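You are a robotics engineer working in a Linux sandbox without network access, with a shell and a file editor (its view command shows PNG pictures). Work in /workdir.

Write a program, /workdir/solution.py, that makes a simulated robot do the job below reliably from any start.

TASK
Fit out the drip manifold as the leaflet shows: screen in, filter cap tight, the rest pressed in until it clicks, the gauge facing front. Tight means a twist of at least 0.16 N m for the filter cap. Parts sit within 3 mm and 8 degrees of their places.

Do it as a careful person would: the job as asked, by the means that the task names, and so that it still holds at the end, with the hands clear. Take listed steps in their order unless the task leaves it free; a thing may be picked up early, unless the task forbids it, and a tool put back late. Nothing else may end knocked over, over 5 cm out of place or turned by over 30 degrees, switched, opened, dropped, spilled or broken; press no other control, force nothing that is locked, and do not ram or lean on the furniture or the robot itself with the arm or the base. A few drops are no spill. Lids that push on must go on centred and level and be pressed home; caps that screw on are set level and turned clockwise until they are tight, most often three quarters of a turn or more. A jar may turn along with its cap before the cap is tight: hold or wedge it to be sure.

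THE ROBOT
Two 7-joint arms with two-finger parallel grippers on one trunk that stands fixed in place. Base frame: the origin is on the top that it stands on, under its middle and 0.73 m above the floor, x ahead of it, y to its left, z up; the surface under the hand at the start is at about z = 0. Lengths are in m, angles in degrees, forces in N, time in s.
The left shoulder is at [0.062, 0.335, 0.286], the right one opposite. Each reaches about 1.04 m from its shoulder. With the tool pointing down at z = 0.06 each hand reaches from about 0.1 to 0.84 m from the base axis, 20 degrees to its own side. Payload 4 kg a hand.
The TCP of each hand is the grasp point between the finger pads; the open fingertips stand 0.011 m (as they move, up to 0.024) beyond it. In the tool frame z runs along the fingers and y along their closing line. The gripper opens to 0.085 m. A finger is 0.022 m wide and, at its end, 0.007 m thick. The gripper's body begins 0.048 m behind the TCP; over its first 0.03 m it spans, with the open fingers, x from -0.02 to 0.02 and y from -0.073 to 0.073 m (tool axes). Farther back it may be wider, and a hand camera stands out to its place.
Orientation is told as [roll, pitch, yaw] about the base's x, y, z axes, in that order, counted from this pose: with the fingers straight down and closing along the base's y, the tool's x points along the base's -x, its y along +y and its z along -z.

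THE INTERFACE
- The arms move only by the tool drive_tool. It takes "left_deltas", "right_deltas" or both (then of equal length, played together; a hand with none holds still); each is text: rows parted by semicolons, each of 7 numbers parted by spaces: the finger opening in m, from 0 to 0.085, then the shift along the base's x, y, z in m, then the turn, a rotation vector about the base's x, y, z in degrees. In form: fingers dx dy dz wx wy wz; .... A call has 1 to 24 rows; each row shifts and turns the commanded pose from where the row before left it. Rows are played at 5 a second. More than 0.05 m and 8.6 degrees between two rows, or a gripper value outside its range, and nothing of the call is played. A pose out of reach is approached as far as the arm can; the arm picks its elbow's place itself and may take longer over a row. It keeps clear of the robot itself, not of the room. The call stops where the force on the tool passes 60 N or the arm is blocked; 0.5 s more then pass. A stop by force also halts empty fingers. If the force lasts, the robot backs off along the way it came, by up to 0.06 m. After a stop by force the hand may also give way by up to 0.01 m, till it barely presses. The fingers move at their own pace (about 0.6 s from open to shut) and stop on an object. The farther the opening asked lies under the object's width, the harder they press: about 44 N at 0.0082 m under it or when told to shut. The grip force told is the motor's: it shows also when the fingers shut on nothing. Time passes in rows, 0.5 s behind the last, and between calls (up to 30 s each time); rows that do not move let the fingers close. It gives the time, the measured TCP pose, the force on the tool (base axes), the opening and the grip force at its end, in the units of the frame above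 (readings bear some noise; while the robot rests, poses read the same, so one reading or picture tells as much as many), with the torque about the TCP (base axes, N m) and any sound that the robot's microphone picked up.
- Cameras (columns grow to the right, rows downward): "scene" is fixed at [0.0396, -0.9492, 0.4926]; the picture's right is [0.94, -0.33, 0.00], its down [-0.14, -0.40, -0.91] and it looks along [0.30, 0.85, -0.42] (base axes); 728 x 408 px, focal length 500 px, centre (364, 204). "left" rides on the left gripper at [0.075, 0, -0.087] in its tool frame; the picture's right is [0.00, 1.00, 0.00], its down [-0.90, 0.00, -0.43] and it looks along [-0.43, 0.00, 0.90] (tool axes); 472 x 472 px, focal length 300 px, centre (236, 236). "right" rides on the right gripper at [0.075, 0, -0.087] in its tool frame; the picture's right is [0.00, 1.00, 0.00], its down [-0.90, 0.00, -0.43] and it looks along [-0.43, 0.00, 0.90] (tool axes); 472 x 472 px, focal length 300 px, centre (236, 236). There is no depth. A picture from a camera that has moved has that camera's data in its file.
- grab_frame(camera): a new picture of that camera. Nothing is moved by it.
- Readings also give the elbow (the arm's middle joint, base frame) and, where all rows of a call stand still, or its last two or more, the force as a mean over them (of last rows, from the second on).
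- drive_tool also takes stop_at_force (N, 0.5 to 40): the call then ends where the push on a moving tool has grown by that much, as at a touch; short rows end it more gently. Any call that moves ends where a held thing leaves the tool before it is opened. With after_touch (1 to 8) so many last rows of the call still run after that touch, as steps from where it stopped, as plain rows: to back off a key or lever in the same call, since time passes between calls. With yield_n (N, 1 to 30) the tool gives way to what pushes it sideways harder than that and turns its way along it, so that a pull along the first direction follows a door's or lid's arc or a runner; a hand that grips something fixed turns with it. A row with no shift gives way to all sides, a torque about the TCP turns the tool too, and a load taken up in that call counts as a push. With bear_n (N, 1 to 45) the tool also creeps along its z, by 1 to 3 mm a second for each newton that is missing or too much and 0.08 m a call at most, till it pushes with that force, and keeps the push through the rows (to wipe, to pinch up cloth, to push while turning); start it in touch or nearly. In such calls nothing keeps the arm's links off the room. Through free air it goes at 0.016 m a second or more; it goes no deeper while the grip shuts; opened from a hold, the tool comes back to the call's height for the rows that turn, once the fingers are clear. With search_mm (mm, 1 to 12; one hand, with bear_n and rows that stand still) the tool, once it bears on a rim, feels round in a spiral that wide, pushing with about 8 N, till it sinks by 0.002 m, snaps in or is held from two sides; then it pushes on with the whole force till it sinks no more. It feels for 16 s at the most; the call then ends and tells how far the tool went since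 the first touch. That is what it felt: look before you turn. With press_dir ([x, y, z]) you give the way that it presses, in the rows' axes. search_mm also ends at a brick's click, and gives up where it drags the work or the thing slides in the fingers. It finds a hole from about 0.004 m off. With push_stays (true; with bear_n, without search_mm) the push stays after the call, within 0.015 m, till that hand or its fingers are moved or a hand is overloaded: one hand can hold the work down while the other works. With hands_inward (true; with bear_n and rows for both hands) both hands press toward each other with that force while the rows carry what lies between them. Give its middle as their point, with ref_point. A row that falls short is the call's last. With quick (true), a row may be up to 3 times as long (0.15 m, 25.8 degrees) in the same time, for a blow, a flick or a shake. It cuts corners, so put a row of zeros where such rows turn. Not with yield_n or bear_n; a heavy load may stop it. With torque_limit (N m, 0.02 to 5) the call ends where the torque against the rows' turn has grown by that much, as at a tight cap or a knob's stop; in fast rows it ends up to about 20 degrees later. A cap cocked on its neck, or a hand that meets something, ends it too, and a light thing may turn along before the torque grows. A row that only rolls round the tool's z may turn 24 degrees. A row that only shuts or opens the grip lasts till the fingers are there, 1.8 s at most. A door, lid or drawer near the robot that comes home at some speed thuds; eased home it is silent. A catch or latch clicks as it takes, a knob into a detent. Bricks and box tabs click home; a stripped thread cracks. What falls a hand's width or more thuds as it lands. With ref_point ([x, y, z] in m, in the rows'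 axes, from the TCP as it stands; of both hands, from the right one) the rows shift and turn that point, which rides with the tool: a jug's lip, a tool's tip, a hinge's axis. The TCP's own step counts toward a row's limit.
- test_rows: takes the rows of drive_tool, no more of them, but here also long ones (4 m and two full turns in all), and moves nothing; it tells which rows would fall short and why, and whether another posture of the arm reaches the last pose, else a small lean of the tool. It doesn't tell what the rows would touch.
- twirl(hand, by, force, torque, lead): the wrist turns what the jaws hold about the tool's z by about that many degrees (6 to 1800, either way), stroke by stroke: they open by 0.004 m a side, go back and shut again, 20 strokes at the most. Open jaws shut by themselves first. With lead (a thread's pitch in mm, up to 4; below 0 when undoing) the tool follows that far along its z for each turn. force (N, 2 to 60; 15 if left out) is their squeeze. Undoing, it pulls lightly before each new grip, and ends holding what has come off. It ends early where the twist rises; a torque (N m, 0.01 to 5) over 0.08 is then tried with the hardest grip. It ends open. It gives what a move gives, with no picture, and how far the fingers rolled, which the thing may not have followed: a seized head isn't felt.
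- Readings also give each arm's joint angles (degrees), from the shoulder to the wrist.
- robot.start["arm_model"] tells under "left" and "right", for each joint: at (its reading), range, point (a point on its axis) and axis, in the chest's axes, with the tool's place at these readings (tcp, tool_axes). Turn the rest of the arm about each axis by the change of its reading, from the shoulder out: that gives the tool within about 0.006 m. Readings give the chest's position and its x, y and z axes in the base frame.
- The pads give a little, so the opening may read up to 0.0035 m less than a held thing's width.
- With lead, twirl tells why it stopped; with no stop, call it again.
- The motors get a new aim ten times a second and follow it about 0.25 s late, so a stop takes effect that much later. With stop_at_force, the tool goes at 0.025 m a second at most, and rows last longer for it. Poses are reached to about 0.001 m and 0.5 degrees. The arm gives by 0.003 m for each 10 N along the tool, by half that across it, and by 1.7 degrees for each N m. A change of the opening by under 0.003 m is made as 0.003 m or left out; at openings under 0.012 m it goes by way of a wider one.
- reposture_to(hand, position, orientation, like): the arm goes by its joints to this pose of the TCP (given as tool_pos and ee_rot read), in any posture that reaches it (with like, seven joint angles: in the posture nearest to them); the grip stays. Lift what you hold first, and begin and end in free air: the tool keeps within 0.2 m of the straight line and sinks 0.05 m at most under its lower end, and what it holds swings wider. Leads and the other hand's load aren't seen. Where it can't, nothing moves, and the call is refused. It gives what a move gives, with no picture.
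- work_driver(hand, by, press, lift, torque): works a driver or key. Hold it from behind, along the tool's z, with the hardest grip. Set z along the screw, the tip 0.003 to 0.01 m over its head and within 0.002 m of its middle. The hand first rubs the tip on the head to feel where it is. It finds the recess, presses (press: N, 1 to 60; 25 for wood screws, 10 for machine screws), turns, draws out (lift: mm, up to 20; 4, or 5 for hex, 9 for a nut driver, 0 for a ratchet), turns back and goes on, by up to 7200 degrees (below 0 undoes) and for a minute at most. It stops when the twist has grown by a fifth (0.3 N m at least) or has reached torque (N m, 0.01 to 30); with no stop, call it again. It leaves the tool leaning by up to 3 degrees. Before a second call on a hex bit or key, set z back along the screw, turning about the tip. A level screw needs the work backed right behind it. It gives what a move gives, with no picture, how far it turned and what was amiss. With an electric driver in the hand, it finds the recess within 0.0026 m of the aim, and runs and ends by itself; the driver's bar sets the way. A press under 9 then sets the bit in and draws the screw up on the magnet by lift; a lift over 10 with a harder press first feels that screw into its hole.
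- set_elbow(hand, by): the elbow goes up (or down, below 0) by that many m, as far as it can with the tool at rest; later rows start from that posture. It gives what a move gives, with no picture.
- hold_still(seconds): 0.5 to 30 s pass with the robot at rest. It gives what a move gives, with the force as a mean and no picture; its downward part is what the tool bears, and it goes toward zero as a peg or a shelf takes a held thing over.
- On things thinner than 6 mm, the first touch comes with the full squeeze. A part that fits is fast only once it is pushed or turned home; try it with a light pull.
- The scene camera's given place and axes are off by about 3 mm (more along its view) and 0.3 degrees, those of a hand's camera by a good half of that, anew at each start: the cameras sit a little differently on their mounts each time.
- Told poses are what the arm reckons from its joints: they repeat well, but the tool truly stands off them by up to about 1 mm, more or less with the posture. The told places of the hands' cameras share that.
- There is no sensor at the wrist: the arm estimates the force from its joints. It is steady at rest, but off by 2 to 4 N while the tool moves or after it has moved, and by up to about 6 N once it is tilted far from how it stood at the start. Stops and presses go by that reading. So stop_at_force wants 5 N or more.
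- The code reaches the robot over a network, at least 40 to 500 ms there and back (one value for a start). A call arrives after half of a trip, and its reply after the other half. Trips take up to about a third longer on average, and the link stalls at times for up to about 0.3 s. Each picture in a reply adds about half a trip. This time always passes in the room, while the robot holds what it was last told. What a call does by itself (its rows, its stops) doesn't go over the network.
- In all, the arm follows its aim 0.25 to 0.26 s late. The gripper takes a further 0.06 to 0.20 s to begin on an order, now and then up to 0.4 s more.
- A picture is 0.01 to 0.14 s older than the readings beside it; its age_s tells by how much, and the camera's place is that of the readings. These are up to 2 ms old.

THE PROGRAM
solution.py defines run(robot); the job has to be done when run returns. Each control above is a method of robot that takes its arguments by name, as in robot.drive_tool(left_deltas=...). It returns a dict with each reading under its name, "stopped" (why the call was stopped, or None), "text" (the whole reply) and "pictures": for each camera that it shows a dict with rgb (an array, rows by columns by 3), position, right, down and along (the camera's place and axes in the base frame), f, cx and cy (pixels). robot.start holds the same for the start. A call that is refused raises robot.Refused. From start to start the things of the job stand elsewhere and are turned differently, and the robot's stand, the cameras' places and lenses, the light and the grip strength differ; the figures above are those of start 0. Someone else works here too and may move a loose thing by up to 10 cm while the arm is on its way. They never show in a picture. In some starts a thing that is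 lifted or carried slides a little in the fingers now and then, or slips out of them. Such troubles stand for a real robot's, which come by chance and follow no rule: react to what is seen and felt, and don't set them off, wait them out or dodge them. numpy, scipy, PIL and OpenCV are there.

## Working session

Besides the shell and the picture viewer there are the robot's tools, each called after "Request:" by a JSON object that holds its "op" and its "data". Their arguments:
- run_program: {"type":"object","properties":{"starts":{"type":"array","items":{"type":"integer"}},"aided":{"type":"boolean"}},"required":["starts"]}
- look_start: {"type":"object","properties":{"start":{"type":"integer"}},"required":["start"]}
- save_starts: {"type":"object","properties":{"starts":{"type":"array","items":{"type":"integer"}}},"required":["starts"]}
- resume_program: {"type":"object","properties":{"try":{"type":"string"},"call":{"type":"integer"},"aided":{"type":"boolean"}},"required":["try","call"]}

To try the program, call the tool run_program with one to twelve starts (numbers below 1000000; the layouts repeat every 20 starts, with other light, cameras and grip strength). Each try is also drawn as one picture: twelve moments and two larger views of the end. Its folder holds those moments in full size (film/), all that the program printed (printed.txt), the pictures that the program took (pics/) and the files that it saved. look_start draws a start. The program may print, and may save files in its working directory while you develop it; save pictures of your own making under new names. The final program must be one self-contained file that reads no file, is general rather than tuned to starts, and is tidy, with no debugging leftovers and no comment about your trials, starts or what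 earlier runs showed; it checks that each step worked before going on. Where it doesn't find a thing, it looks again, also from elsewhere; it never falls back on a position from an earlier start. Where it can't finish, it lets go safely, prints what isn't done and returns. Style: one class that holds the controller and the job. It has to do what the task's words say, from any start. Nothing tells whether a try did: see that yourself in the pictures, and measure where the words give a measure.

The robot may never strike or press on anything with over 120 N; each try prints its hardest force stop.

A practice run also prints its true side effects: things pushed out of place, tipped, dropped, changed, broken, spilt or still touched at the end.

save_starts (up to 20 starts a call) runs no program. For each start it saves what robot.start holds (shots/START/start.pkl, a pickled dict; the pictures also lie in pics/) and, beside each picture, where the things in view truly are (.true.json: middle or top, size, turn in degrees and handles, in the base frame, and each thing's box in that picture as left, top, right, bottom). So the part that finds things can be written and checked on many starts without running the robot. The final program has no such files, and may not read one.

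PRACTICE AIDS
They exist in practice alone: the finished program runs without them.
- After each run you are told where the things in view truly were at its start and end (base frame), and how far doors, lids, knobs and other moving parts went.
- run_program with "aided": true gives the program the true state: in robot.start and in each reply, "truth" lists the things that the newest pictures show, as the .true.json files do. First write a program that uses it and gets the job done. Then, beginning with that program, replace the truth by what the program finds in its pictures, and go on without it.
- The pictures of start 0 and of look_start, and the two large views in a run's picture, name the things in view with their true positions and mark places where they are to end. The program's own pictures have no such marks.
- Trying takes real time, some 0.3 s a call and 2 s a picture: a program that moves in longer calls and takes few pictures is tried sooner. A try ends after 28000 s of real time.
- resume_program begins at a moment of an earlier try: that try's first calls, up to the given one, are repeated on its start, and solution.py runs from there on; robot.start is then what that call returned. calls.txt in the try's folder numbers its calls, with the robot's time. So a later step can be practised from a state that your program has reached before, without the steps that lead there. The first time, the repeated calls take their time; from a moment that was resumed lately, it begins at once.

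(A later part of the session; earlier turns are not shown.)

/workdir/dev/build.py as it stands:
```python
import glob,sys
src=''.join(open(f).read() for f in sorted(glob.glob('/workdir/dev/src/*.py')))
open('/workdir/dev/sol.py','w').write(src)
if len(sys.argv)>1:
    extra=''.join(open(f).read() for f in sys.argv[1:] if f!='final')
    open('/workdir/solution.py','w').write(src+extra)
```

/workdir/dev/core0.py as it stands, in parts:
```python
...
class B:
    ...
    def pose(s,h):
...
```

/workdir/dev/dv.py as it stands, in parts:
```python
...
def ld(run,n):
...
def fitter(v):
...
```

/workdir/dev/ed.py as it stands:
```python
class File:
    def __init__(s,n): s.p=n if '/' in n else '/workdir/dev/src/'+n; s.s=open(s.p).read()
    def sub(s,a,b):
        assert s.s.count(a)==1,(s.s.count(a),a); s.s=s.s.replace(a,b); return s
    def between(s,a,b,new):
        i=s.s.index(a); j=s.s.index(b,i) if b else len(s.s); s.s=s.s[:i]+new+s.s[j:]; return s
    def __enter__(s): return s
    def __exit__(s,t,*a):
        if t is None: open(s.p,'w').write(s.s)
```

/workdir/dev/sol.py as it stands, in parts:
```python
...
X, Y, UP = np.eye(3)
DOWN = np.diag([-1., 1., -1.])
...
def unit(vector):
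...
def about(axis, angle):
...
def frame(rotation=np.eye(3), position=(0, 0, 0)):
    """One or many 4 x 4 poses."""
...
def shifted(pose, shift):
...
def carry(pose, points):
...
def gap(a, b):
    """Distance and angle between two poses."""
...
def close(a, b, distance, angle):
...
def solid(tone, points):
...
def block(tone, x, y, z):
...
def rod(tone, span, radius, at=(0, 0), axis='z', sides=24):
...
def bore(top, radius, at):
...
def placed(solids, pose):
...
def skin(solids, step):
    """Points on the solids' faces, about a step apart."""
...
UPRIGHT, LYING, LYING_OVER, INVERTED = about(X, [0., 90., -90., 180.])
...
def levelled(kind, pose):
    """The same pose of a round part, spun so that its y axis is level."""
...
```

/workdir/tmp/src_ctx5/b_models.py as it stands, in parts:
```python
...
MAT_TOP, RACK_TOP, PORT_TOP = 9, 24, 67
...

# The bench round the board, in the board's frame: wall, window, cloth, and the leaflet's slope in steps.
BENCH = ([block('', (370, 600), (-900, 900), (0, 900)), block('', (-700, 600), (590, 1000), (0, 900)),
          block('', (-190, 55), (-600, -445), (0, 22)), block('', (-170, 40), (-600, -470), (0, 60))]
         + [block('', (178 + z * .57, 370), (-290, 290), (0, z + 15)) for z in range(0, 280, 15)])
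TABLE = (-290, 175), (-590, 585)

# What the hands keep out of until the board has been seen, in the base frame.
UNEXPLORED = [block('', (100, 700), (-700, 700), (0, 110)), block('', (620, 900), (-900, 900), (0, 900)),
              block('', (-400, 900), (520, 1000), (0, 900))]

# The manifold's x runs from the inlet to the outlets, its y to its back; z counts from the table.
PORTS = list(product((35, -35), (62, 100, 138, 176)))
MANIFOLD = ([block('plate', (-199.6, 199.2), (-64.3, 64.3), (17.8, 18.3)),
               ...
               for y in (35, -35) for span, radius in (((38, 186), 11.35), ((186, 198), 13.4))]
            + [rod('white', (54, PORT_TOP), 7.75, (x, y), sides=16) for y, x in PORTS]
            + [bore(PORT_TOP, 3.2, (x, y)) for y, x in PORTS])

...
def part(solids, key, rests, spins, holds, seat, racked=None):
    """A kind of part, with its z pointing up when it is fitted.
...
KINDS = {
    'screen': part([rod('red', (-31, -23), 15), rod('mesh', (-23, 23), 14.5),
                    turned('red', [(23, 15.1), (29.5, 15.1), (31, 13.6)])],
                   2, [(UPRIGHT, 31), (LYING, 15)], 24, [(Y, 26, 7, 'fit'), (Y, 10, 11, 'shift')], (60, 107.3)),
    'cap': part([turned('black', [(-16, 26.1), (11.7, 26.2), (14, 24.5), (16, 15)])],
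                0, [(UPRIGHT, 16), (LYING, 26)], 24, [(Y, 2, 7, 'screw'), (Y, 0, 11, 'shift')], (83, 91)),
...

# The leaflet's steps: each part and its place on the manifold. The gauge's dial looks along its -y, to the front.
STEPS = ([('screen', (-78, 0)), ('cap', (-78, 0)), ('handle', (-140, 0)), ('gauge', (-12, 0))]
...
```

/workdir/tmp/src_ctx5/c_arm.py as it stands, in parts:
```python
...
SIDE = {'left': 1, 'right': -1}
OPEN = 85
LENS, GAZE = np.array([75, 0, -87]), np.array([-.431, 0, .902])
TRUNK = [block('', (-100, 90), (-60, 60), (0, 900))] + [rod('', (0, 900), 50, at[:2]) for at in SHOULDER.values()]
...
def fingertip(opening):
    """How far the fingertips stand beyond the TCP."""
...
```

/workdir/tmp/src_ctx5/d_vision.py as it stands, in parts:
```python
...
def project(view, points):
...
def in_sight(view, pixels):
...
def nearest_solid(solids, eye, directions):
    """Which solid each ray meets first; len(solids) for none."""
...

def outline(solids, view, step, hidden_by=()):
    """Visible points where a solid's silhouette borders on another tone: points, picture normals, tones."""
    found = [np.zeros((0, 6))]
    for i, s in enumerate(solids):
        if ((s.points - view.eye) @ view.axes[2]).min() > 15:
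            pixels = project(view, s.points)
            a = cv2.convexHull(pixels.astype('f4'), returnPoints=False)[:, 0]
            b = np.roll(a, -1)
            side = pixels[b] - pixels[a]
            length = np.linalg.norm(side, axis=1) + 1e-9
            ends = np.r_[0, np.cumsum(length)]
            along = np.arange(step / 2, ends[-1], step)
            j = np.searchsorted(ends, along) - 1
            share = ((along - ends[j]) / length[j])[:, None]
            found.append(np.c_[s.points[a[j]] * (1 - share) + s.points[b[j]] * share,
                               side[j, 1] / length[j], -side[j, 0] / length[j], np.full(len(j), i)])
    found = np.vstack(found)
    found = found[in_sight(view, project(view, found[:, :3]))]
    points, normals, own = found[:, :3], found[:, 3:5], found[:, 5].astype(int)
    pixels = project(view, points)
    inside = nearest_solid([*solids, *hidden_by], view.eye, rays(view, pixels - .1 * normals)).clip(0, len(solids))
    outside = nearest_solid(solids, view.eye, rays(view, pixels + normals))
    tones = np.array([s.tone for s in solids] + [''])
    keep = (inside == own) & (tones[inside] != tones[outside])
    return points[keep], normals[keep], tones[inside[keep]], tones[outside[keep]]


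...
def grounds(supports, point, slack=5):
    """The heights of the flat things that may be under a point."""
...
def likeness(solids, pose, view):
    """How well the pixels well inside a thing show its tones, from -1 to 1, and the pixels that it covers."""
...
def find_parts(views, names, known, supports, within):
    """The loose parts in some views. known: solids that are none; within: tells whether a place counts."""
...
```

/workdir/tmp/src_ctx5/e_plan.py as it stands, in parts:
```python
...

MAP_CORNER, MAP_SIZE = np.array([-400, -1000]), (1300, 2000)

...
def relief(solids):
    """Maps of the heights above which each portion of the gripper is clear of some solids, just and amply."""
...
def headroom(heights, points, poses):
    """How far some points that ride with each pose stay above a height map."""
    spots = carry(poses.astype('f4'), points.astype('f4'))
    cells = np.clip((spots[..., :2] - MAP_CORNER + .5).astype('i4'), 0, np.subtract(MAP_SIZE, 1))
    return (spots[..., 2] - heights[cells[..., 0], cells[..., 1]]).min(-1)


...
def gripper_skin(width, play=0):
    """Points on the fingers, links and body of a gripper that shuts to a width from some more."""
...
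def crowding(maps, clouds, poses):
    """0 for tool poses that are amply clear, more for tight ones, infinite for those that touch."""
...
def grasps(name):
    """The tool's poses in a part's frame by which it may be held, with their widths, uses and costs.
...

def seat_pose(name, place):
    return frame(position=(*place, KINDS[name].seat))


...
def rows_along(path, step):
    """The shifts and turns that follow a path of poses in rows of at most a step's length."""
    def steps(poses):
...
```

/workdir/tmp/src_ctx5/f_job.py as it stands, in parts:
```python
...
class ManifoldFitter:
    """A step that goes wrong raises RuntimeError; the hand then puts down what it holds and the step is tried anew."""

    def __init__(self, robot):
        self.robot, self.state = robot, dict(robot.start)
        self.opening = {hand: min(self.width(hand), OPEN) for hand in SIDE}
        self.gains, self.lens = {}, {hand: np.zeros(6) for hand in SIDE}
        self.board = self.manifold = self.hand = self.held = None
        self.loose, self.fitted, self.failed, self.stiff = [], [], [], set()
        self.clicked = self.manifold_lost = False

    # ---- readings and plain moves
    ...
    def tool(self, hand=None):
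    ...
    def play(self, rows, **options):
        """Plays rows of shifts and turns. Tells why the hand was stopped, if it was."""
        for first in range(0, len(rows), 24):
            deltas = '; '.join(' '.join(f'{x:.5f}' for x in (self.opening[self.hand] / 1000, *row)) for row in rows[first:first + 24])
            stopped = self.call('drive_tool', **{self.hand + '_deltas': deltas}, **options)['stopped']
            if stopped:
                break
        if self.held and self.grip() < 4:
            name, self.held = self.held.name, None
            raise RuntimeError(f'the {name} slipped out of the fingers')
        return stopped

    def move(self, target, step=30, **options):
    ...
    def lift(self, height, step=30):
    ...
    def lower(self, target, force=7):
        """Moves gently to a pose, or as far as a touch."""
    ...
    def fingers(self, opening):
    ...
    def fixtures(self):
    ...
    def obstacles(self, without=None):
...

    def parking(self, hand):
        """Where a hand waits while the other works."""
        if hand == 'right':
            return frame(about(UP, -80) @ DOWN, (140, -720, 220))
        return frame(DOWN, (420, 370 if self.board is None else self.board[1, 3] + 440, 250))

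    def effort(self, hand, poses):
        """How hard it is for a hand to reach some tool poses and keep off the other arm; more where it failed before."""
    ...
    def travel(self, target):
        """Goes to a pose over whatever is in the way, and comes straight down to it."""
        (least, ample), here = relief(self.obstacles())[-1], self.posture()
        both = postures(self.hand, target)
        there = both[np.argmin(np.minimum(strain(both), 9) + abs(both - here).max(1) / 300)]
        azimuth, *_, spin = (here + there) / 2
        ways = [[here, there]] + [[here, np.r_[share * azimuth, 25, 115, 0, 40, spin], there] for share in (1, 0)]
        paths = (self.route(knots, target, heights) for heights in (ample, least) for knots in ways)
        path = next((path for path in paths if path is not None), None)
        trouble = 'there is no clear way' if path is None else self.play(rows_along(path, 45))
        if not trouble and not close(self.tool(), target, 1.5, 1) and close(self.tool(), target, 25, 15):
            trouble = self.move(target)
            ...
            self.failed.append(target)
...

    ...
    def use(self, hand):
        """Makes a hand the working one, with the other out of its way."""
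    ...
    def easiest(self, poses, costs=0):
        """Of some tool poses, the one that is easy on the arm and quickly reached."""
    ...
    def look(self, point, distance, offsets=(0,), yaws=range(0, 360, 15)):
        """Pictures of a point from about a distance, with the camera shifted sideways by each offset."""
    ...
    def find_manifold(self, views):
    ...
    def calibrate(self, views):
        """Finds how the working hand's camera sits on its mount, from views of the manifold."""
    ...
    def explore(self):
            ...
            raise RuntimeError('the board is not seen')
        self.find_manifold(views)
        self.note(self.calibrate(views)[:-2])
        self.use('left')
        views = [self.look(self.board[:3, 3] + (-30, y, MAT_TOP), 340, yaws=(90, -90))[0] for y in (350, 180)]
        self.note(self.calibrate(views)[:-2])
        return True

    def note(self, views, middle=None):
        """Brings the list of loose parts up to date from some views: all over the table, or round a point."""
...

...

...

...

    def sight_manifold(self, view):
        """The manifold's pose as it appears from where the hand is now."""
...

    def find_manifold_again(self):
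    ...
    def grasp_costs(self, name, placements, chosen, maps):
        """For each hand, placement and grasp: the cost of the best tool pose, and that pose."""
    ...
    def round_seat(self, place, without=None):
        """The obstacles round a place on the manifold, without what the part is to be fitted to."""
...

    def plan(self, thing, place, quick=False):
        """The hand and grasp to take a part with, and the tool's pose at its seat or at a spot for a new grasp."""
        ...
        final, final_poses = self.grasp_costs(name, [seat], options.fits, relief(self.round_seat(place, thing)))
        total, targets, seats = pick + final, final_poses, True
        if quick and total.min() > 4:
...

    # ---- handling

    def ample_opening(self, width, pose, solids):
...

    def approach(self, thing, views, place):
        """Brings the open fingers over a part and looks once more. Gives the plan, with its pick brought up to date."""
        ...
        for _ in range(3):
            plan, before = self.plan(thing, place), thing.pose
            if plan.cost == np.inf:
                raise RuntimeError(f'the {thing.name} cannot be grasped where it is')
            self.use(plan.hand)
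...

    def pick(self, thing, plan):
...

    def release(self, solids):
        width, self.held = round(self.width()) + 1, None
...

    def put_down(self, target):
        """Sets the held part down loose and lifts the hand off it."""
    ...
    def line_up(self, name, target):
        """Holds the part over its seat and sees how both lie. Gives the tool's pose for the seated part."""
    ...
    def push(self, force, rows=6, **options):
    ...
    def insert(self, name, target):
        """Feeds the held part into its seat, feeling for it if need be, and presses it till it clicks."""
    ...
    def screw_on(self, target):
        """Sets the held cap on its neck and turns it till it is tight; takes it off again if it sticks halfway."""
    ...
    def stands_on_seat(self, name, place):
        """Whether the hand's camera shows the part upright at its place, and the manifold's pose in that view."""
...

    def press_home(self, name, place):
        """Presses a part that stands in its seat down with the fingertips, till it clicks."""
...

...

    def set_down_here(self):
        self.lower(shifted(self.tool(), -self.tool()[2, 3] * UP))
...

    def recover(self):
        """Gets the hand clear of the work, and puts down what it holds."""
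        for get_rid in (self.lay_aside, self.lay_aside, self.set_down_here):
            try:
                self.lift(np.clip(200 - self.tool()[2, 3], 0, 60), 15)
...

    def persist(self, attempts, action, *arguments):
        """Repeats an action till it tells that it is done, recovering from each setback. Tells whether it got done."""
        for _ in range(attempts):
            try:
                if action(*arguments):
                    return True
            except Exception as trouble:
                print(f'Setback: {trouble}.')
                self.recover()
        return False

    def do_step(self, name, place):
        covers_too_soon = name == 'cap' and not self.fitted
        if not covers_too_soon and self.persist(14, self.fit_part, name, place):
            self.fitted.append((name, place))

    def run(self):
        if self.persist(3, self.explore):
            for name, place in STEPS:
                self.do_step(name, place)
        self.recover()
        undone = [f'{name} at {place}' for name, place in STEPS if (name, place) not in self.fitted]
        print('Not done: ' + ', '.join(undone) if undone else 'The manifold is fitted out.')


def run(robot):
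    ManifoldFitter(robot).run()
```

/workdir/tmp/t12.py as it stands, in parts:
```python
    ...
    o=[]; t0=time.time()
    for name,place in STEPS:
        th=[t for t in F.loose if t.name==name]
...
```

```bash
cd /workdir/dev; cat > /workdir/tmp/edit1.py <<'E'
import sys; sys.path.insert(0,'/workdir/dev')
from ed import File
with File('b_models.py') as f:
    f.between("# The bench round the board","# What the hands keep out",'''# The bench round the board, in the board's frame: wall, window, cloth, and the leaflet's slope in steps.
BENCH = ([block('', (370, 600), (-900, 900), (0, 900)), block('', (-700, 600), (612, 1000), (0, 900)),
          block('', (-190, 55), (-600, -445), (0, 22)), block('', (-170, 40), (-600, -470), (0, 60))]
         + [block('', (181 + z * .57, 370), (-290, 290), (0, z + 5)) for z in range(0, 45, 5)]
         + [block('', (178 + z * .57, 370), (-290, 290), (0, z + 15)) for z in range(45, 280, 15)])
LEAFLET = solid('', [(x, y, z) for y in (-280, 280) for x, z in ((205, 0), (360, 0), (360, 280), (340, 280))])
MAT, TABLE = np.array([170, 430]), np.array([[-425, -600], [375, 600]])

''')
    f.between("# The leaflet's steps: each part",None,'''DRIPPERS = 'yellow', 'blue', 'green'

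# The leaflet's steps: the parts of each and their places on the manifold. The gauge's dial looks along -y, to the front.
STEPS = [[('screen', (-78, 0))], [('cap', (-78, 0))], [('handle', (-140, 0))], [('gauge', (-12, 0))],
         list(zip(('yellow', 'blue', 'green', 'stopper'), PORTS[:4])), list(zip(('blue', 'green', 'stopper', 'yellow'), PORTS[4:]))]
SEATS = [seat for step in STEPS for seat in step]
''')
    f.sub("PORTS = list(product((35, -35), (62, 100, 138, 176)))","PORTS = [(x, y) for y in (35, -35) for x in (62, 100, 138, 176)]")
    f.sub("[rod('white', (54, PORT_TOP), 7.75, (x, y), sides=16) for y, x in PORTS]","[rod('white', (54, PORT_TOP), 7.75, at, sides=16) for at in PORTS]")
    f.sub("[bore(PORT_TOP, 3.2, (x, y)) for y, x in PORTS]","[bore(PORT_TOP, 3.2, at) for at in PORTS]")
with File('c_arm.py') as f:
    f.sub("OPEN = 85\n","OPEN, SHUT = 85, 3\n")
with File('e_plan.py') as f:
    f.sub('''def seat_pose(''','''def ways_out(thing, heights, headings):
    """The straight shifts by which a part can be pushed without being wedged against anything."""
    middle, radius = thing.pose[:3, 3], np.ptp(KINDS[thing.name].key.points, axis=0)[:2].min() / 2
    room = cv2.distanceTransform((heights < middle[2] - 2).astype('u1'), cv2.DIST_L2, 5)
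    lengths, found = np.arange(0, 345, 5), []
    for way in about(UP, headings) @ X:
        along = room[tuple((middle[:2] + np.outer(lengths, way[:2]) - MAP_CORNER).astype(int).clip(0, MAP_SIZE - 1).T)]
        clear = np.minimum.accumulate(along) >= min(along[0] - 2, radius - 2)
        found += [length * way for length in lengths[clear] if length in (20, 35, 60, 100, 160, 240, 340)]
    return np.reshape(found, (-1, 3))


def pushes(thing, way):
    """Poses of the shut gripper that put a fingertip behind a part, and how far each has to go to touch it."""
    yaw, lean, corner, rise, back = np.transpose(list(product(range(0, 360, 30), (-45, -25, 0, 25, 45), (-9, 0, 9), (-4, 0, 4), (14, 24))))
    rotations = about(UP, yaw + np.degrees(np.arctan2(way[1], way[0]))) @ about(Y, lean) @ DOWN
    extent = (KINDS[thing.name].points @ thing.pose[:3, :3].T @ -way).max()
    tips = thing.pose[:3, 3] + np.outer(rise, UP) - np.outer(extent + back, way)
    return frame(rotations, tips - rotations[..., 0] * corner[:, None] - rotations[..., 2] * fingertip(SHUT)), back - 7


def seat_pose(''')
    f.sub("MAP_CORNER, MAP_SIZE = np.array([-400, -1000]), (1300, 2000)","MAP_CORNER, MAP_SIZE = np.array([[-400, -1000], [1300, 2000]])")
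    f.sub("np.subtract(MAP_SIZE, 1))","MAP_SIZE - 1)")
with File('f_job.py') as f:
    f.sub("""        self.clicked = self.manifold_lost = False
""","""        self.unseen = np.zeros((0, 3))
        self.clicked = self.manifold_lost = self.left_at_seat = False
""")
    f.sub("""            name, self.held = self.held.name, None
""","""            name, self.held = self.held.name, None
            self.lose_track(self.tool()[:3, 3])
""")
    f.sub("""    def parking(self, hand):""",'''    def margin(self, points):
        """How far some points lie inside the mat's edge."""
        return (MAT - abs(points[..., :2] - self.board[:2, 3])).min(-1)

    def on_table(self, points, inset):
        spots = points[..., :2] - self.board[:2, 3]
        return np.minimum(spots - TABLE[0], TABLE[1] - spots).min(-1) > inset

    def parking(self, hand):''')
    f.sub("self.play(rows_along(path, 45))","self.play(rows_along(path, 28 if self.held else 45))")
    f.sub("""        self.find_manifold(views)
        self.note(self.calibrate(views)[:-2])
""","""        self.find_manifold(views)
        self.lose_track(self.board[:3, 3])
        self.note(self.calibrate(views)[:-2])
""")
    f.sub("""        self.note(self.calibrate(views)[:-2])
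        return True
""","""        self.note(self.calibrate(views)[:-2])
        self.search(KINDS)
        return True
""")
    f.between("    def note(self, views","    def sight_manifold",'''    def lose_track(self, point):
        """Counts the whole table as unseen, to be searched outward from a point."""
        cells = carry(self.board, np.array(list(product(*map(range, TABLE[0] + 10, TABLE[1], (25, 25)), [20]))))
        cells = cells[headroom(relief(self.obstacles())[0][0], np.zeros((1, 3)), frame(position=cells)) > -10]
        self.unseen = cells[np.argsort(np.linalg.norm(cells - point, axis=1) + 250 * (self.margin(cells) < -45))]

    def note(self, views, middle=None):
        """Brings the list of loose parts up to date from some views: all over the table, or round a point."""
        def within(points):
            return self.on_table(points, -5) & (middle is None or np.linalg.norm((points - middle)[..., :2], axis=-1) < 170)

        def gone(thing):
            replaced = any(np.linalg.norm(thing.pose[:3, 3] - new.pose[:3, 3]) < 15 for new in found)
            tones = [likeness([KINDS[thing.name].key], thing.pose, view)[0] for view in views]
            return replaced or np.isfinite(tones).any() and np.nanmax(tones) < 0

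        known = self.fixtures()[1:] + placed([LEAFLET], self.board)
        found = find_parts(views, [name for name in KINDS if self.needed(name)], known, self.supports(), within)
        self.loose = [thing for thing in self.loose if not gone(thing)] + found
        for view in views:
            self.unseen = self.unseen[~(within(self.unseen) & shows_well(view, self.unseen, known + TRUNK))]
        return found

    def needed(self, name):
        return sum(seat[0] == name for seat in SEATS if seat not in self.fitted)

    def about_table(self, name):
        return [thing for thing in self.loose if thing.name == name]

    def search(self, names):
        """Looks over what is unseen of the table, till no part of some kinds is missing."""
        while len(self.unseen) and any(len(self.about_table(name)) < self.needed(name) for name in names):
            distance = np.linalg.norm(self.unseen - self.unseen[0], axis=1)
            aim, self.unseen = self.unseen[distance < 130].mean(0), self.unseen[distance > 45]
            try:
                self.use(max(SIDE, key=lambda hand: SIDE[hand] * aim[1] + 250 * (hand == self.hand)))
                self.note(self.look(aim, 280))
            except RuntimeError as trouble:
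                print(f'While searching: {trouble}.')

    def look_closely(self, thing, place):
        """Finds a known part anew from close by, with the hand that is to take it. Gives None if it has gone."""
        point, plan = thing.pose[:3, 3], self.plan(thing, place, quick=True)
        self.use(plan.hand if plan.cost < np.inf else max(SIDE, key=lambda hand: SIDE[hand] * point[1]))
        self.loose = [other for other in self.loose if other is not thing]
        views = self.look(point, 215, (-55, 55))
        found = [new for new in self.note(views, point) if new.name == thing.name and gap(new.pose, thing.pose)[0] < 120]
        if not found:
            return self.lose_track(point)
        return min(found, key=lambda new: gap(new.pose, thing.pose)[0]), views

    def locate(self, name, place):
        """A loose part of a kind, just seen from close by, and the views of it. One near the mat's edge goes first."""
        def drawback(thing):
            return self.plan(thing, place, quick=True).cost + np.clip(self.margin(thing.pose[:3, 3]), 0, 30) / 10

        for _ in range(6):
            self.search([name])
            if not self.about_table(name):
                self.lose_track(self.board[:3, 3])
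                self.search([name])
            if not self.about_table(name):
                break
            sighting = self.look_closely(min(self.about_table(name), key=drawback), place)
            if sighting:
                return sighting
        raise LookupError(f'no loose {name} is seen')

''')
    f.sub('''    def plan(self, thing, place, quick=False):''','''    def plan(self, thing, place, quick=False, aside=False):''')
    f.sub("total, targets, seats = pick + final, final_poses, True","total, targets, seats = pick + final + (np.inf if aside else 0), final_poses, True")
    f.sub('''    # ---- handling
''','''    def plan_shove(self, thing):
        """The hand and the tool's first and last pose for pushing a part to where it is easier to grasp, or None."""
        options, middle, cloud = grasps(thing.name), thing.pose[:3, 3], gripper_skin(SHUT + 2)
        maps, with_part, supports = relief(self.obstacles(thing)), relief(self.obstacles()), self.supports()
        lengthwise = np.degrees(np.arctan2(*self.manifold[1::-1, 0]))
        shifts = ways_out(thing, maps[0][0], np.r_[np.arange(0., 360, 22.5), lengthwise, lengthwise + 180])
        shifts = np.vstack([np.zeros(3), shifts[self.on_table(middle + shifts, 30)]])
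        ease = self.grasp_costs(thing.name, shifted(thing.pose, shifts), options.costs < np.inf, maps)[0] + options.costs
        falls = [min(grounds(supports, point, 8)) < min(grounds(supports, middle, 8)) for point in middle + shifts]
        ease = ease.min((0, 2)).clip(0, 15) + np.linalg.norm(shifts, axis=1) / 100 + 4 * np.array(falls)
        blocked, best = [], (ease[0] + 3, None)
        for i in np.argsort(ease[1:]) + 1:
            way = unit(shifts[i])
            if ease[i] < best[0] and all(way @ other < .999 for other in blocked):
                starts, slack = pushes(thing, way)
                efforts = np.array([self.effort(hand, starts) + (hand != self.hand) for hand in SIDE])
                some = np.flatnonzero(efforts.min(0) < np.inf)
                costs = efforts.min(0)[some] + crowding(with_part, cloud, starts[some])
                if costs.min(initial=np.inf) == np.inf:
                    blocked.append(way)
                for cost, j in sorted(zip(costs, some))[:25]:
                    hand, path = list(SIDE)[efforts[:, j].argmin()], shifted(starts[j], np.linspace(0, shifts[i] + slack[j] * way, 15))
                    cost = ease[i] + (cost + crowding(maps, cloud, path).max() + self.effort(hand, path).max()) / 2
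                    if cost < best[0]:
                        best = cost, Bag(hand=hand, start=path[0], end=path[-1], shift=shifts[i])
        return best[1]

    # ---- handling
''')
    f.sub("    def approach(self, thing, views, place):","    def approach(self, thing, views, place, aside):")
    f.sub("plan, before = self.plan(thing, place), thing.pose","plan, before = self.plan(thing, place, aside=aside), thing.pose")
    f.sub("raise RuntimeError(f'the {thing.name} cannot be grasped where it is')","raise LookupError(f'the {thing.name} cannot be grasped where it is')")
    f.sub('''    def release(self, solids):''','''    def shove(self, thing):
        """Pushes a part out of a tight spot with the fingers shut. Tells whether there was a way to."""
        plan = self.plan_shove(thing)
        if plan:
            self.use(plan.hand)
            self.opening[self.hand] = SHUT
            self.travel(shifted(plan.start, 30 * UP))
            self.failed.append(plan.start)
            if self.lower(plan.start, 9) and not close(self.tool(), plan.start, 2, 2):
                raise RuntimeError(f'the fingers met something beside the {thing.name}')
            self.move(plan.end, 5, stop_at_force=10)
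            thing.pose = shifted(thing.pose, plan.shift + (self.tool() - plan.end)[:3, 3])
            self.move(shifted(self.tool(), 45 * UP - 5 * unit(plan.shift)), 12)
        return plan is not None

    def release(self, solids):''')
    f.between("    def press_home(self","    def set_down_here",'''    def see_home(self, name, place):
        """Checks that a part stands in its seat. If it is to click, presses it down with the fingertips till it does."""
        top = seat_pose(name, place)[:3, 3] + (KINDS[name].points[:, 2].max() + fingertip(SHUT)) * UP
        poses = self.manifold @ frame(about(UP, np.arange(0, 360, 90.)) @ DOWN, top)
        self.use(min(SIDE, key=lambda hand: self.effort(hand, poses).min() + 2 * (hand != self.hand)))
        target = self.easiest(poses, self.effort(self.hand, poses))
        self.opening[self.hand] = 50
        self.travel(shifted(target, 35 * UP))
        there, manifold = self.stands_on_seat(name, place)
        if not there:
            self.lose_track(target[:3, 3])
            raise RuntimeError(f'the {name} does not stand in its seat')
        if name != 'screen':
            target = manifold @ np.linalg.inv(self.manifold) @ target
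            self.fingers(SHUT)
            self.move(shifted(target, 12 * UP))
            self.move(shifted(target, -3 * UP), 1.5, stop_at_force=7)
            for force in (32, 45):
                if not self.clicked:
                    self.push(force)
            if not self.clicked:
                self.move(shifted(self.tool(), -2.5 * UP), .5)
            self.lift(40)
            if not self.clicked:
                print(f'The {name} at {place} stands in its seat and was pressed hard, but no click was heard.')

    def take(self, thing, views, place, aside=False):
        """Picks up a part. Gives the tool's pose at its seat, or None if the part has only been moved to a better spot."""
        if self.plan(thing, place, quick=True).cost < 10 or not self.shove(thing):
            plan = self.approach(thing, views, place, aside)
            self.pick(thing, plan)
            if plan.seats:
                return plan.target
            self.put_down(plan.target)

    def keep_from_rolling_off(self):
        """Moves the dripper that lies closest to the mat's edge further in, before the work can set it rolling."""
        risky = [thing for thing in self.loose if thing.name in DRIPPERS and -2 < self.margin(thing.pose[:3, 3]) < 30]
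        if risky:
            sighting = self.look_closely(min(risky, key=lambda thing: self.margin(thing.pose[:3, 3])), PORTS[0])
            return sighting and self.take(*sighting, PORTS[0], aside=True) is None
        return True

    def fit_part(self, name, place):
        """One attempt at a part. Tells whether it is fitted."""
        if self.manifold_lost:
            self.find_manifold_again()
        if not self.left_at_seat:
            target = self.take(*self.locate(name, place), place)
            if target is None:
                return False
            target = self.line_up(name, target)
            if name == 'cap':
                self.screw_on(target)
                self.lift(45, 15)
                return True
            self.left_at_seat = True
            self.insert(name, target)
            if KINDS[name].barbed and not self.clicked and name not in self.stiff:
                self.stiff.add(name)
                raise RuntimeError(f'the {name} did not click and may be beside its port')
            self.release(self.round_seat(place))
            self.lift(45, 15)
        self.left_at_seat = False
        if name == 'screen' or not self.clicked:
            self.see_home(name, place)
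        self.stiff.discard(name)
        return True

''')
    f.sub('''        """Gets the hand clear of the work, and puts down what it holds."""
''','''        """Gets the hand clear of the work, and puts down what it holds."""
        self.left_at_seat &= not self.held
''')
    f.between("    def persist(self","def run(robot):",'''    def persist(self, attempts, action, *arguments):
        """Repeats an action till it tells that it is done, recovering from each setback. Tells whether it got done."""
        for _ in range(attempts):
            try:
                if action(*arguments):
                    return True
            except Exception as trouble:
                print(f'Setback: {trouble}.')
                self.recover()
                if isinstance(trouble, LookupError):
                    break
        return False

    def do_step(self, name, place):
        self.left_at_seat = False
        if (name != 'cap' or not self.needed('screen')) and self.persist(14, self.fit_part, name, place):
            self.fitted.append((name, place))

    def run(self):
        if self.persist(3, self.explore):
            self.persist(2, self.keep_from_rolling_off)
            for step in STEPS + [SEATS]:
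                for seat in step * 2:
                    if seat not in self.fitted:
                        self.do_step(*seat)
        self.recover()
        undone = [f'{name} at {place}' for name, place in SEATS if (name, place) not in self.fitted]
        print('Not done: ' + ', '.join(undone) if undone else 'The manifold is fitted out.')


''')
    f.sub('''    """A step that goes wrong raises RuntimeError; the hand then puts down what it holds and the step is tried anew."""
''','''    """A step that goes wrong raises RuntimeError: the hand puts down what it holds, and the step is tried anew.

    A part that can't be found or got at raises LookupError: its step is put off.
    """
''')
with File('d_vision.py') as f:
    f.sub('''def outline(solids, view''','''def shows_well(view, points, solids):
    """Whether a small thing at each point would be near, whole in the picture and not hidden by some solids."""
    sight = points - view.eye
    good = (np.linalg.norm(sight, axis=1) < 420) & (unit(sight)[:, 2] < -.6) & (nearest_solid(solids, view.eye, sight) == len(solids))
    return good & np.all([in_sight(view, project(view, points + 15 * way)) for way in (X, -X, Y, -Y)], axis=0)


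def outline(solids, view''')
E
python3 /workdir/tmp/edit1.py; cd ..; python3 dev/build.py; sed -i 's/for name,place in STEPS:/for name,place in SEATS:/' tmp/t12.py; python3 tmp/t12.py 1 2 2>&1 | tail -5
```

```text
2 19s scr:lw30,0>0(-0.0)  cap:lw52,25>25(1.7) lw52,0>0(-0.0)  gau:lw18,0>0(0.0)  yel:lw34,0>0(2.8) lw19,38>52(1.2)  blu:lw19,45>45(1.2)  gre:lw19,0>0(2.9) lw19,52>38(1.9)  sto:lw25,0>0(3.6) lw16,45>45(2.1)  blu:lw19,15>15(3.6) lw19,45>45(1.3)  gre:lw34,0>0(4.3) rw19,45>45(2.0)  sto:rw16,0>0(2.8) lw16,52>38(2.0)  yel:rw19,0>0(4.0) rw19,45>45(2.3) 
```

```bash
cd /workdir; cat > tmp/t13.py <<'E'
# offline: random lying parts in awkward places -> grasp or shove?   t13.py SEED RUN VIEW REGION N [name]
import sys; sys.path.insert(0,'/workdir/dev')
from dv import *
rng=np.random.default_rng(int(sys.argv[1])); v=ld(sys.argv[2],int(sys.argv[3])); F=fitter(v); F.failed=[]; F.loose=[]; F.held=None
region,N=sys.argv[4],int(sys.argv[5]); name=sys.argv[6] if len(sys.argv)>6 else 'blue'; K=KINDS[name]; r=[h for R,h in K.rests if abs(R[2,2])<.1][0]
B=F.board[:3,3]*(1,1,0); obs=F.obstacles(); sk=skin(K.solids,2)
def depth(P):
    pts=carry(P,sk); d=0
    for s in obs:
        if np.linalg.norm(np.clip(P[:3,3],s.points.min(0),s.points.max(0))-P[:3,3])<35: d=max(d,-(pts@s.planes[:,:3].T+s.planes[:,3]).max(1).min())
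    return d
def lying(p,yaw): 
    p=np.array(p,float); return levelled(K,frame(about(UP,yaw)@LYING,np.r_[p[:2],max(grounds(F.supports(),np.r_[p[:2],0],0))+r+(0.3)]))
def sample_pose():
    while 1:
        yaw=rng.uniform(0,360)
        if region=='groove': P=lying(B+(rng.uniform(178,181),rng.uniform(-220,220),0),rng.choice([0,180])+rng.uniform(-6,6)); P[2,3]=rng.uniform(9.5,13.5); return P
        if region=='racks': p=B+(rng.uniform(-125,10),rng.uniform(-425,-230),0)
        if region=='man': p=carry(F.manifold,np.array([[rng.uniform(-220,220),rng.uniform(-85,85),0]]))[0]
        if region=='pipes': p=carry(F.manifold,np.array([[rng.uniform(40,200),rng.uniform(-25,25),0]]))[0]
        if region=='table':
            p=B+(rng.uniform(-420,365),rng.uniform(-594,594),0)
            if F.margin(p)>0 or p[0]-B[0]>170 and abs(p[1]-B[1])<290: continue
        P=lying(p,yaw); d=depth(P)
        if d<.4 and (region=='table' or depth(P@frame(position=(0,0,0)))<.4 and max(depth(shifted(P,3*w)) for w in (X,-X,Y,-Y))>.5 or rng.random()<.1): return P
place=SEATS[-1][1]; bad=0; t0=time.time()
for i in range(N):
    th=Bag(name=name,pose=sample_pose()); F.loose=[th]; F.failed=[]; txt=f"{(th.pose[:3,3]-B).round()} ax{th.pose[:2,2].round(1)} "; show_=False
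    for k in range(4):
        c=F.plan(th,place,quick=True).cost; txt+=f'c{c:.1f} '
        if c<10: break
        t1=time.time(); P=F.plan_shove(th); show_=True
        if P is None: txt+='NOSHOVE '; break
        txt+=f"shove {P.hand[0]} {P.shift[:2].round()} lean{np.degrees(np.arccos(-P.start[2,2]-1e-9)):.0f} {time.time()-t1:.0f}s "; F.failed.append(P.start)
        new=lying(th.pose[:3,3]+P.shift,np.degrees(np.arctan2(th.pose[1,2],th.pose[0,2]))+90)
        if region=='groove' and abs(new[1,3]-B[1])<290: new[2,3]=th.pose[2,3]
        th.pose=new
    bad+=c==np.inf
    if show_: print(txt, 'FAIL'*int(c==np.inf))
print(region,'bad',bad,'of',N,'%.0fs'%(time.time()-t0))
E
(python3 tmp/t13.py 1 017_start5 200 groove 8; python3 tmp/t13.py 1 017_start5 200 pipes 12) > tmp/o1.txt 2>&1 & (python3 tmp/t13.py 1 017_start2 80 racks 25; python3 tmp/t13.py 1 017_start2 80 man 25) > tmp/o2.txt 2>&1; wait; cat tmp/o1.txt tmp/o2.txt | sed -E 's/ +/ /g' | cut -c1-200
```

```text
[ 181. -157. 11.] ax[0. 1.] cinf NOSHOVE FAIL
[179. 22. 13.] ax[0.1 1. ] cinf shove r [ -0. -340.] lean45 2s cinf shove r [20. 0.] lean25 1s c4.4 
[179. 127. 10.] ax[-0. -1.] cinf shove r [ -0. -20.] lean45 2s cinf shove r [ -0. -20.] lean45 2s cinf shove r [ -0. -20.] lean45 2s cinf shove r [ -0. -20.] lean45 2s FAIL
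[ 179. -105. 11.] ax[ 0.1 -1. ] cinf shove r [ -0. -340.] lean45 1s c1.7 
[181. 203. 11.] ax[ 0. -1.] cinf shove r [ 8. -18.] lean0 7s cinf NOSHOVE FAIL
[181. 7. 12.] ax[0.1 1. ] cinf shove r [ 8. -18.] lean0 8s cinf NOSHOVE FAIL
[180. 184. 11.] ax[ 0. -1.] cinf shove r [ 0. 20.] lean0 2s cinf shove r [ 0. 20.] lean0 2s cinf shove r [ 0. 20.] lean0 2s cinf shove r [ 0. 20.] lean0 2s FAIL
[180. 155. 11.] ax[ 0. -1.] cinf shove r [ -0. -20.] lean0 2s cinf shove r [ -0. -20.] lean0 2s cinf shove r [ -0. -20.] lean0 2s cinf shove r [ -0. -20.] lean0 2s FAIL
groove bad 6 of 8 71s
[ -69. -115. 29.] ax[0.9 0.3] cinf shove r [ -0. -160.] lean0 2s c6.7 
[ -66. -170. 29.] ax[ 0.9 -0.4] cinf shove r [ -0. -100.] lean0 2s c5.0 
[ -34. -157. 29.] ax[-0.8 0.6] cinf NOSHOVE FAIL
[ -34. -189. 29.] ax[-0.9 0.5] cinf NOSHOVE FAIL
[-56. -71. 29.] ax[-0.9 0.4] cinf NOSHOVE FAIL
[ -70. -101. 29.] ax[0.3 0.9] cinf NOSHOVE FAIL
[-34. -79. 29.] ax[0.6 0.8] cinf NOSHOVE FAIL
[ -69. -118. 29.] ax[0.7 0.7] cinf NOSHOVE FAIL
[ -63. -167. 29.] ax[1. 0.2] cinf shove r [ -0. -100.] lean0 2s c4.2 
pipes bad 6 of 12 20s
racks bad 0 of 25 9s
[-68. 158. 27.] ax[0.3 1. ] cinf NOSHOVE FAIL
[-104. -129. 27.] ax[-0.9 0.4] cinf shove l [ 0. 160.] lean0 2s c5.3 
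[-73. 145. 27.] ax[-0.9 -0.5] cinf NOSHOVE FAIL
[ -34. -131. 27.] ax[0.6 0.8] cinf NOSHOVE FAIL
[ -34. -105. 27.] ax[-0.8 -0.6] cinf NOSHOVE FAIL
[-109. -34. 27.] ax[-0.9 0.5] cinf shove l [ 0. 20.] lean0 2s c4.9 
[-71. 159. 27.] ax[0.9 0.5] cinf NOSHOVE FAIL
[ -65. -168. 27.] ax[0.8 0.5] cinf shove l [ -0. -100.] lean0 1s c3.6 
[-37. -68. 27.] ax[-0.3 -0.9] cinf NOSHOVE FAIL
[-103. -166. 27.] ax[-0.4 0.9] cinf NOSHOVE FAIL
[-65. -80. 27.] ax[-1. -0.3] cinf shove l [ 0. 20.] lean0 1s cinf NOSHOVE FAIL
[-35. 25. 27.] ax[-0.2 1. ] cinf NOSHOVE FAIL
[-77. 145. 27.] ax[ 1. -0.1] cinf shove l [ -0. -20.] lean0 3s cinf NOSHOVE FAIL
[ -63. -160. 27.] ax[-0.1 1. ] cinf shove l [ -0. -100.] lean0 1s c5.1 
[-14. 78. 27.] ax[ 0.5 -0.9] cinf shove l [13. 32.] lean25 3s c4.5 
[-105. -93. 27.] ax[-1. -0.] cinf shove l [ 0. 160.] lean0 2s c4.9 
[ 3. -45. 27.] ax[ 0.8 -0.6] cinf shove l [ 0. 100.] lean25 3s c1.6 
man bad 10 of 25 55s
```

```bash
cd /workdir/dev; python3 - <<'E'
from ed import File
with File('e_plan.py') as f:
    f.between("def ways_out(","def seat_pose(",'''def ways_out(thing, solids, headings):
    """The straight shifts by which a part can be pushed without being wedged against some solids."""
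    radius, lengths = np.ptp(KINDS[thing.name].key.points, axis=0).min() / 2, np.arange(0, 345, 5)
    shifts = lengths[:, None, None] * (about(UP, headings) @ X)
    spots = thing.pose[:3, 3] + shifts
    room = np.min([(spots @ s.planes[:, :3].T + s.planes[:, 3]).max(-1) for s in solids], axis=0)
    clear = np.minimum.accumulate(room) > np.minimum(room[0], max(radius, 8)) - 2
    return shifts[clear & np.isin(lengths, (20, 35, 60, 100, 160, 220, 280, 340))[:, None]]


def pushes(thing, way):
    """Poses of the shut gripper with a fingertip behind a part; how far each has to go to touch it, and its drawback."""
    yaw, lean, corner, rise, back = np.transpose(list(product(range(0, 360, 45), (-45, -25, 0, 25, 45), (-14, -9, 0, 9, 14), (-4, 0, 4), (14, 24))))
    rotations = about(UP, yaw + np.degrees(np.arctan2(way[1], way[0]))) @ about(Y, lean) @ DOWN
    extent = (KINDS[thing.name].points @ thing.pose[:3, :3].T @ -way).max()
    tips = thing.pose[:3, 3] + np.outer(rise, UP) - np.outer(extent + back, way)
    poses = frame(rotations, tips - rotations[..., 0] * corner[:, None] - rotations[..., 2] * fingertip(SHUT))
    return poses, back - 7, (corner / 10) ** 2 + rise / 8 + (yaw % 90 > 0)


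''')
with File('f_job.py') as f:
    f.sub("ways_out(thing, maps[0][0], np.r_","ways_out(thing, self.obstacles(thing), np.r_")
    f.sub("starts, slack = pushes(thing, way)","starts, slack, drawback = pushes(thing, way)")
    f.sub("costs = efforts.min(0)[some] + crowding","costs = (efforts.min(0) + drawback)[some] + crowding")
E
cd ..; python3 dev/build.py; (python3 tmp/t13.py 1 017_start5 200 groove 8; python3 tmp/t13.py 1 017_start5 200 pipes 12) > tmp/o1.txt 2>&1 & (python3 tmp/t13.py 1 017_start2 80 man 25) > tmp/o2.txt 2>&1; wait; cat tmp/o1.txt tmp/o2.txt | sed -E 's/ +/ /g' | cut -c1-200
```

```text
[ 181. -157. 11.] ax[0. 1.] cinf NOSHOVE FAIL
[179. 22. 13.] ax[0.1 1. ] cinf shove r [ -0. -340.] lean45 2s cinf shove r [18. -8.] lean0 2s c4.4 
[179. 127. 10.] ax[-0. -1.] cinf shove r [ -0. -20.] lean45 3s cinf shove r [ -0. -20.] lean45 3s cinf shove r [ -0. -20.] lean45 3s cinf shove r [ -0. -20.] lean45 3s FAIL
[ 179. -105. 11.] ax[ 0.1 -1. ] cinf shove r [ -0. -340.] lean45 1s c1.7 
[181. 203. 11.] ax[ 0. -1.] cinf shove r [ 0. 20.] lean0 4s cinf shove r [ 0. 20.] lean0 5s cinf shove r [ 0. 20.] lean0 4s cinf NOSHOVE FAIL
[181. 7. 12.] ax[0.1 1. ] cinf shove r [ -0. -20.] lean45 4s cinf shove r [ -0. -20.] lean45 4s cinf shove r [ -0. -20.] lean45 4s cinf shove r [ -0. -20.] lean45 4s FAIL
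[180. 184. 11.] ax[ 0. -1.] cinf shove r [ 0. 20.] lean0 5s cinf shove r [ 0. 20.] lean0 5s cinf shove r [ 0. 20.] lean0 4s cinf shove r [ 0. 20.] lean0 4s FAIL
[180. 155. 11.] ax[ 0. -1.] cinf shove r [ -0. -20.] lean0 3s cinf shove r [ -0. -20.] lean0 3s cinf shove r [ -0. -20.] lean0 3s cinf shove r [ -0. -20.] lean0 3s FAIL
groove bad 6 of 8 96s
[ -69. -115. 29.] ax[0.9 0.3] cinf shove r [ -0. -100.] lean0 2s cinf shove r [-60. 0.] lean45 1s c5.1 
[ -66. -170. 29.] ax[ 0.9 -0.4] cinf shove r [ -0. -100.] lean0 2s c5.0 
[ -34. -157. 29.] ax[-0.8 0.6] cinf NOSHOVE FAIL
[ -34. -189. 29.] ax[-0.9 0.5] cinf shove l [ 8. -18.] lean0 2s cinf shove r [60. 0.] lean25 2s c4.2 
[-56. -71. 29.] ax[-0.9 0.4] cinf NOSHOVE FAIL
[ -70. -101. 29.] ax[0.3 0.9] cinf shove r [ 0. 20.] lean0 2s cinf shove r [ 0. 20.] lean0 2s cinf NOSHOVE FAIL
[-34. -79. 29.] ax[0.6 0.8] cinf NOSHOVE FAIL
[ -69. -118. 29.] ax[0.7 0.7] cinf shove r [ -0. -160.] lean0 2s c7.7 
[ -63. -167. 29.] ax[1. 0.2] cinf shove r [ -0. -100.] lean0 2s c4.2 
pipes bad 4 of 12 34s
[-68. 158. 27.] ax[0.3 1. ] cinf shove r [ 8. 18.] lean0 6s cinf NOSHOVE FAIL
[-104. -129. 27.] ax[-0.9 0.4] cinf shove l [ 0. 160.] lean0 3s c5.3 
[-73. 145. 27.] ax[-0.9 -0.5] cinf shove r [ 8. 18.] lean0 5s cinf NOSHOVE FAIL
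[ -34. -131. 27.] ax[0.6 0.8] cinf NOSHOVE FAIL
[ -34. -105. 27.] ax[-0.8 -0.6] cinf NOSHOVE FAIL
[-109. -34. 27.] ax[-0.9 0.5] cinf shove l [ 0. 20.] lean0 3s c4.9 
[-71. 159. 27.] ax[0.9 0.5] cinf shove r [13. 32.] lean0 5s c6.4 
[ -65. -168. 27.] ax[0.8 0.5] cinf shove l [ -0. -100.] lean0 2s c3.6 
[-37. -68. 27.] ax[-0.3 -0.9] cinf NOSHOVE FAIL
[-103. -166. 27.] ax[-0.4 0.9] cinf shove l [ -0. -35.] lean0 4s c5.4 
[-65. -80. 27.] ax[-1. -0.3] cinf shove l [ 0. 20.] lean0 2s cinf NOSHOVE FAIL
[-35. 25. 27.] ax[-0.2 1. ] cinf NOSHOVE FAIL
[-77. 145. 27.] ax[ 1. -0.1] cinf shove r [-23. -55.] lean0 3s c5.7 
[ -63. -160. 27.] ax[-0.1 1. ] cinf shove l [ -0. -100.] lean0 2s c5.1 
[-14. 78. 27.] ax[ 0.5 -0.9] cinf shove l [13. 32.] lean25 3s c4.5 
[-105. -93. 27.] ax[-1. -0.] cinf shove l [ 0. 160.] lean0 2s c4.9 
[ 3. -45. 27.] ax[ 0.8 -0.6] cinf shove l [ 0. 100.] lean25 3s c1.6 
man bad 7 of 25 76s
```

```bash
cd /workdir/dev; python3 - <<'E'
from ed import File
with File('e_plan.py') as f:
    f.sub("""    yaw, lean, corner, rise, back = np.transpose(list(product(range(0, 360, 45), (-45, -25, 0, 25, 45), (-14, -9, 0, 9, 14), (-4, 0, 4), (14, 24))))
""","""    choices = product(range(0, 360, 90), (-45, -25, 0, 25, 45), range(-16, 17, 4), (-4, 0, 4), (9, 14, 24))
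    yaw, lean, corner, rise, back = np.transpose(list(choices))
""")
    f.sub("(corner / 10) ** 2 + rise / 8 + (yaw % 90 > 0)","(corner / 10) ** 2 + rise / 8")
with File('f_job.py') as f:
    f.between("        blocked, best = [], (ease[0] + 3, None)","    # ---- handling",'''        tight, best = {}, (ease[0] + 3, None)
        for i in np.argsort(ease[1:]) + 1:
            if ease[i] < best[0]:
                way = unit(shifts[i])
                starts, slack, drawback = pushes(thing, way)
                heading = tuple(way.round(3))
                if heading not in tight:
                    tight[heading] = crowding(with_part, cloud, starts) + drawback
                for hand in SIDE:
                    costs = tight[heading] + self.effort(hand, starts) + self.effort(hand, shifted(starts, shifts[i]))
                    for j in [j for j in np.argsort(costs)[:20] if costs[j] < np.inf]:
                        path = shifted(starts[j], np.linspace(0, shifts[i] + slack[j] * way, 15))
                        cost = ease[i] + (costs[j] + crowding(maps, cloud, path).max() + (hand != self.hand)) / 3
                        if cost < best[0]:
                            best = cost, Bag(hand=hand, start=path[0], end=path[-1], shift=shifts[i])
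        return best[1]

''')
E
cd ..; python3 dev/build.py; (python3 tmp/t13.py 1 017_start5 200 groove 8; python3 tmp/t13.py 1 017_start5 200 pipes 12) > tmp/o1.txt 2>&1 & (python3 tmp/t13.py 1 017_start2 80 man 25) > tmp/o2.txt 2>&1; wait; cat tmp/o1.txt tmp/o2.txt | sed -E 's/ +/ /g' | cut -c1-200
```

```text
[ 181. -157. 11.] ax[0. 1.] cinf NOSHOVE FAIL
[179. 22. 13.] ax[0.1 1. ] cinf shove l [ 0. 340.] lean45 2s c6.2 
[179. 127. 10.] ax[-0. -1.] cinf shove l [ 0. 340.] lean45 1s c2.5 
[ 179. -105. 11.] ax[ 0.1 -1. ] cinf shove r [ -0. -340.] lean45 1s c1.7 
[181. 203. 11.] ax[ 0. -1.] cinf shove r [ 0. 20.] lean0 4s cinf shove r [ 0. 20.] lean0 4s cinf shove r [ 0. 20.] lean0 4s cinf shove r [ 0. 20.] lean0 4s FAIL
[181. 7. 12.] ax[0.1 1. ] cinf shove l [ 0. 340.] lean45 2s c6.2 
[180. 184. 11.] ax[ 0. -1.] cinf shove l [ 0. 280.] lean45 2s c2.5 
[180. 155. 11.] ax[ 0. -1.] cinf shove l [ 0. 340.] lean45 1s c2.5 
groove bad 2 of 8 36s
[ -69. -115. 29.] ax[0.9 0.3] cinf shove r [ -0. -100.] lean0 2s cinf shove r [-60. 0.] lean45 1s c5.1 
[ -66. -170. 29.] ax[ 0.9 -0.4] cinf shove r [ -0. -100.] lean0 2s c5.0 
[ -34. -157. 29.] ax[-0.8 0.6] cinf shove r [ -0. -60.] lean0 1s c8.5 
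[ -34. -189. 29.] ax[-0.9 0.5] cinf shove l [-14. 14.] lean0 2s c8.0 
[-56. -71. 29.] ax[-0.9 0.4] cinf NOSHOVE FAIL
[ -70. -101. 29.] ax[0.3 0.9] cinf shove r [ -0. -160.] lean0 1s c7.0 
[-34. -79. 29.] ax[0.6 0.8] cinf shove r [ 0. 20.] lean0 2s cinf NOSHOVE FAIL
[ -69. -118. 29.] ax[0.7 0.7] cinf shove r [ -0. -160.] lean0 2s c7.7 
[ -63. -167. 29.] ax[1. 0.2] cinf shove r [ -0. -100.] lean0 2s c4.2 
pipes bad 2 of 12 26s
[-68. 158. 27.] ax[0.3 1. ] cinf shove r [ 8. 18.] lean0 5s cinf shove r [ 8. 18.] lean0 6s c7.6 
[-104. -129. 27.] ax[-0.9 0.4] cinf shove l [ 0. 160.] lean0 2s c5.3 
[-73. 145. 27.] ax[-0.9 -0.5] cinf shove r [-23. -55.] lean0 4s c8.6 
[ -34. -131. 27.] ax[0.6 0.8] cinf shove l [ -0. -100.] lean0 2s c8.0 
[ -34. -105. 27.] ax[-0.8 -0.6] cinf shove l [ -0. -100.] lean0 2s cinf shove l [100. 0.] lean0 4s c2.8 
[-109. -34. 27.] ax[-0.9 0.5] cinf shove l [ 0. 20.] lean0 3s c4.9 
[-71. 159. 27.] ax[0.9 0.5] cinf shove r [13. 32.] lean0 4s c6.4 
[ -65. -168. 27.] ax[0.8 0.5] cinf shove l [ -0. -100.] lean0 2s c3.6 
[-37. -68. 27.] ax[-0.3 -0.9] cinf NOSHOVE FAIL
[-103. -166. 27.] ax[-0.4 0.9] cinf shove l [ -0. -35.] lean0 3s c5.4 
[-65. -80. 27.] ax[-1. -0.3] cinf shove l [ 0. 20.] lean0 2s cinf NOSHOVE FAIL
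[-35. 25. 27.] ax[-0.2 1. ] cinf NOSHOVE FAIL
[-77. 145. 27.] ax[ 1. -0.1] cinf shove r [-23. -55.] lean0 3s c5.7 
[ -63. -160. 27.] ax[-0.1 1. ] cinf shove l [ -0. -100.] lean0 2s c5.1 
[-14. 78. 27.] ax[ 0.5 -0.9] cinf shove l [13. 32.] lean25 3s c4.5 
[-105. -93. 27.] ax[-1. -0.] cinf shove l [ 0. 160.] lean0 2s c4.9 
[ 3. -45. 27.] ax[ 0.8 -0.6] cinf shove l [ 0. 100.] lean25 3s c1.6 
man bad 3 of 25 72s
```

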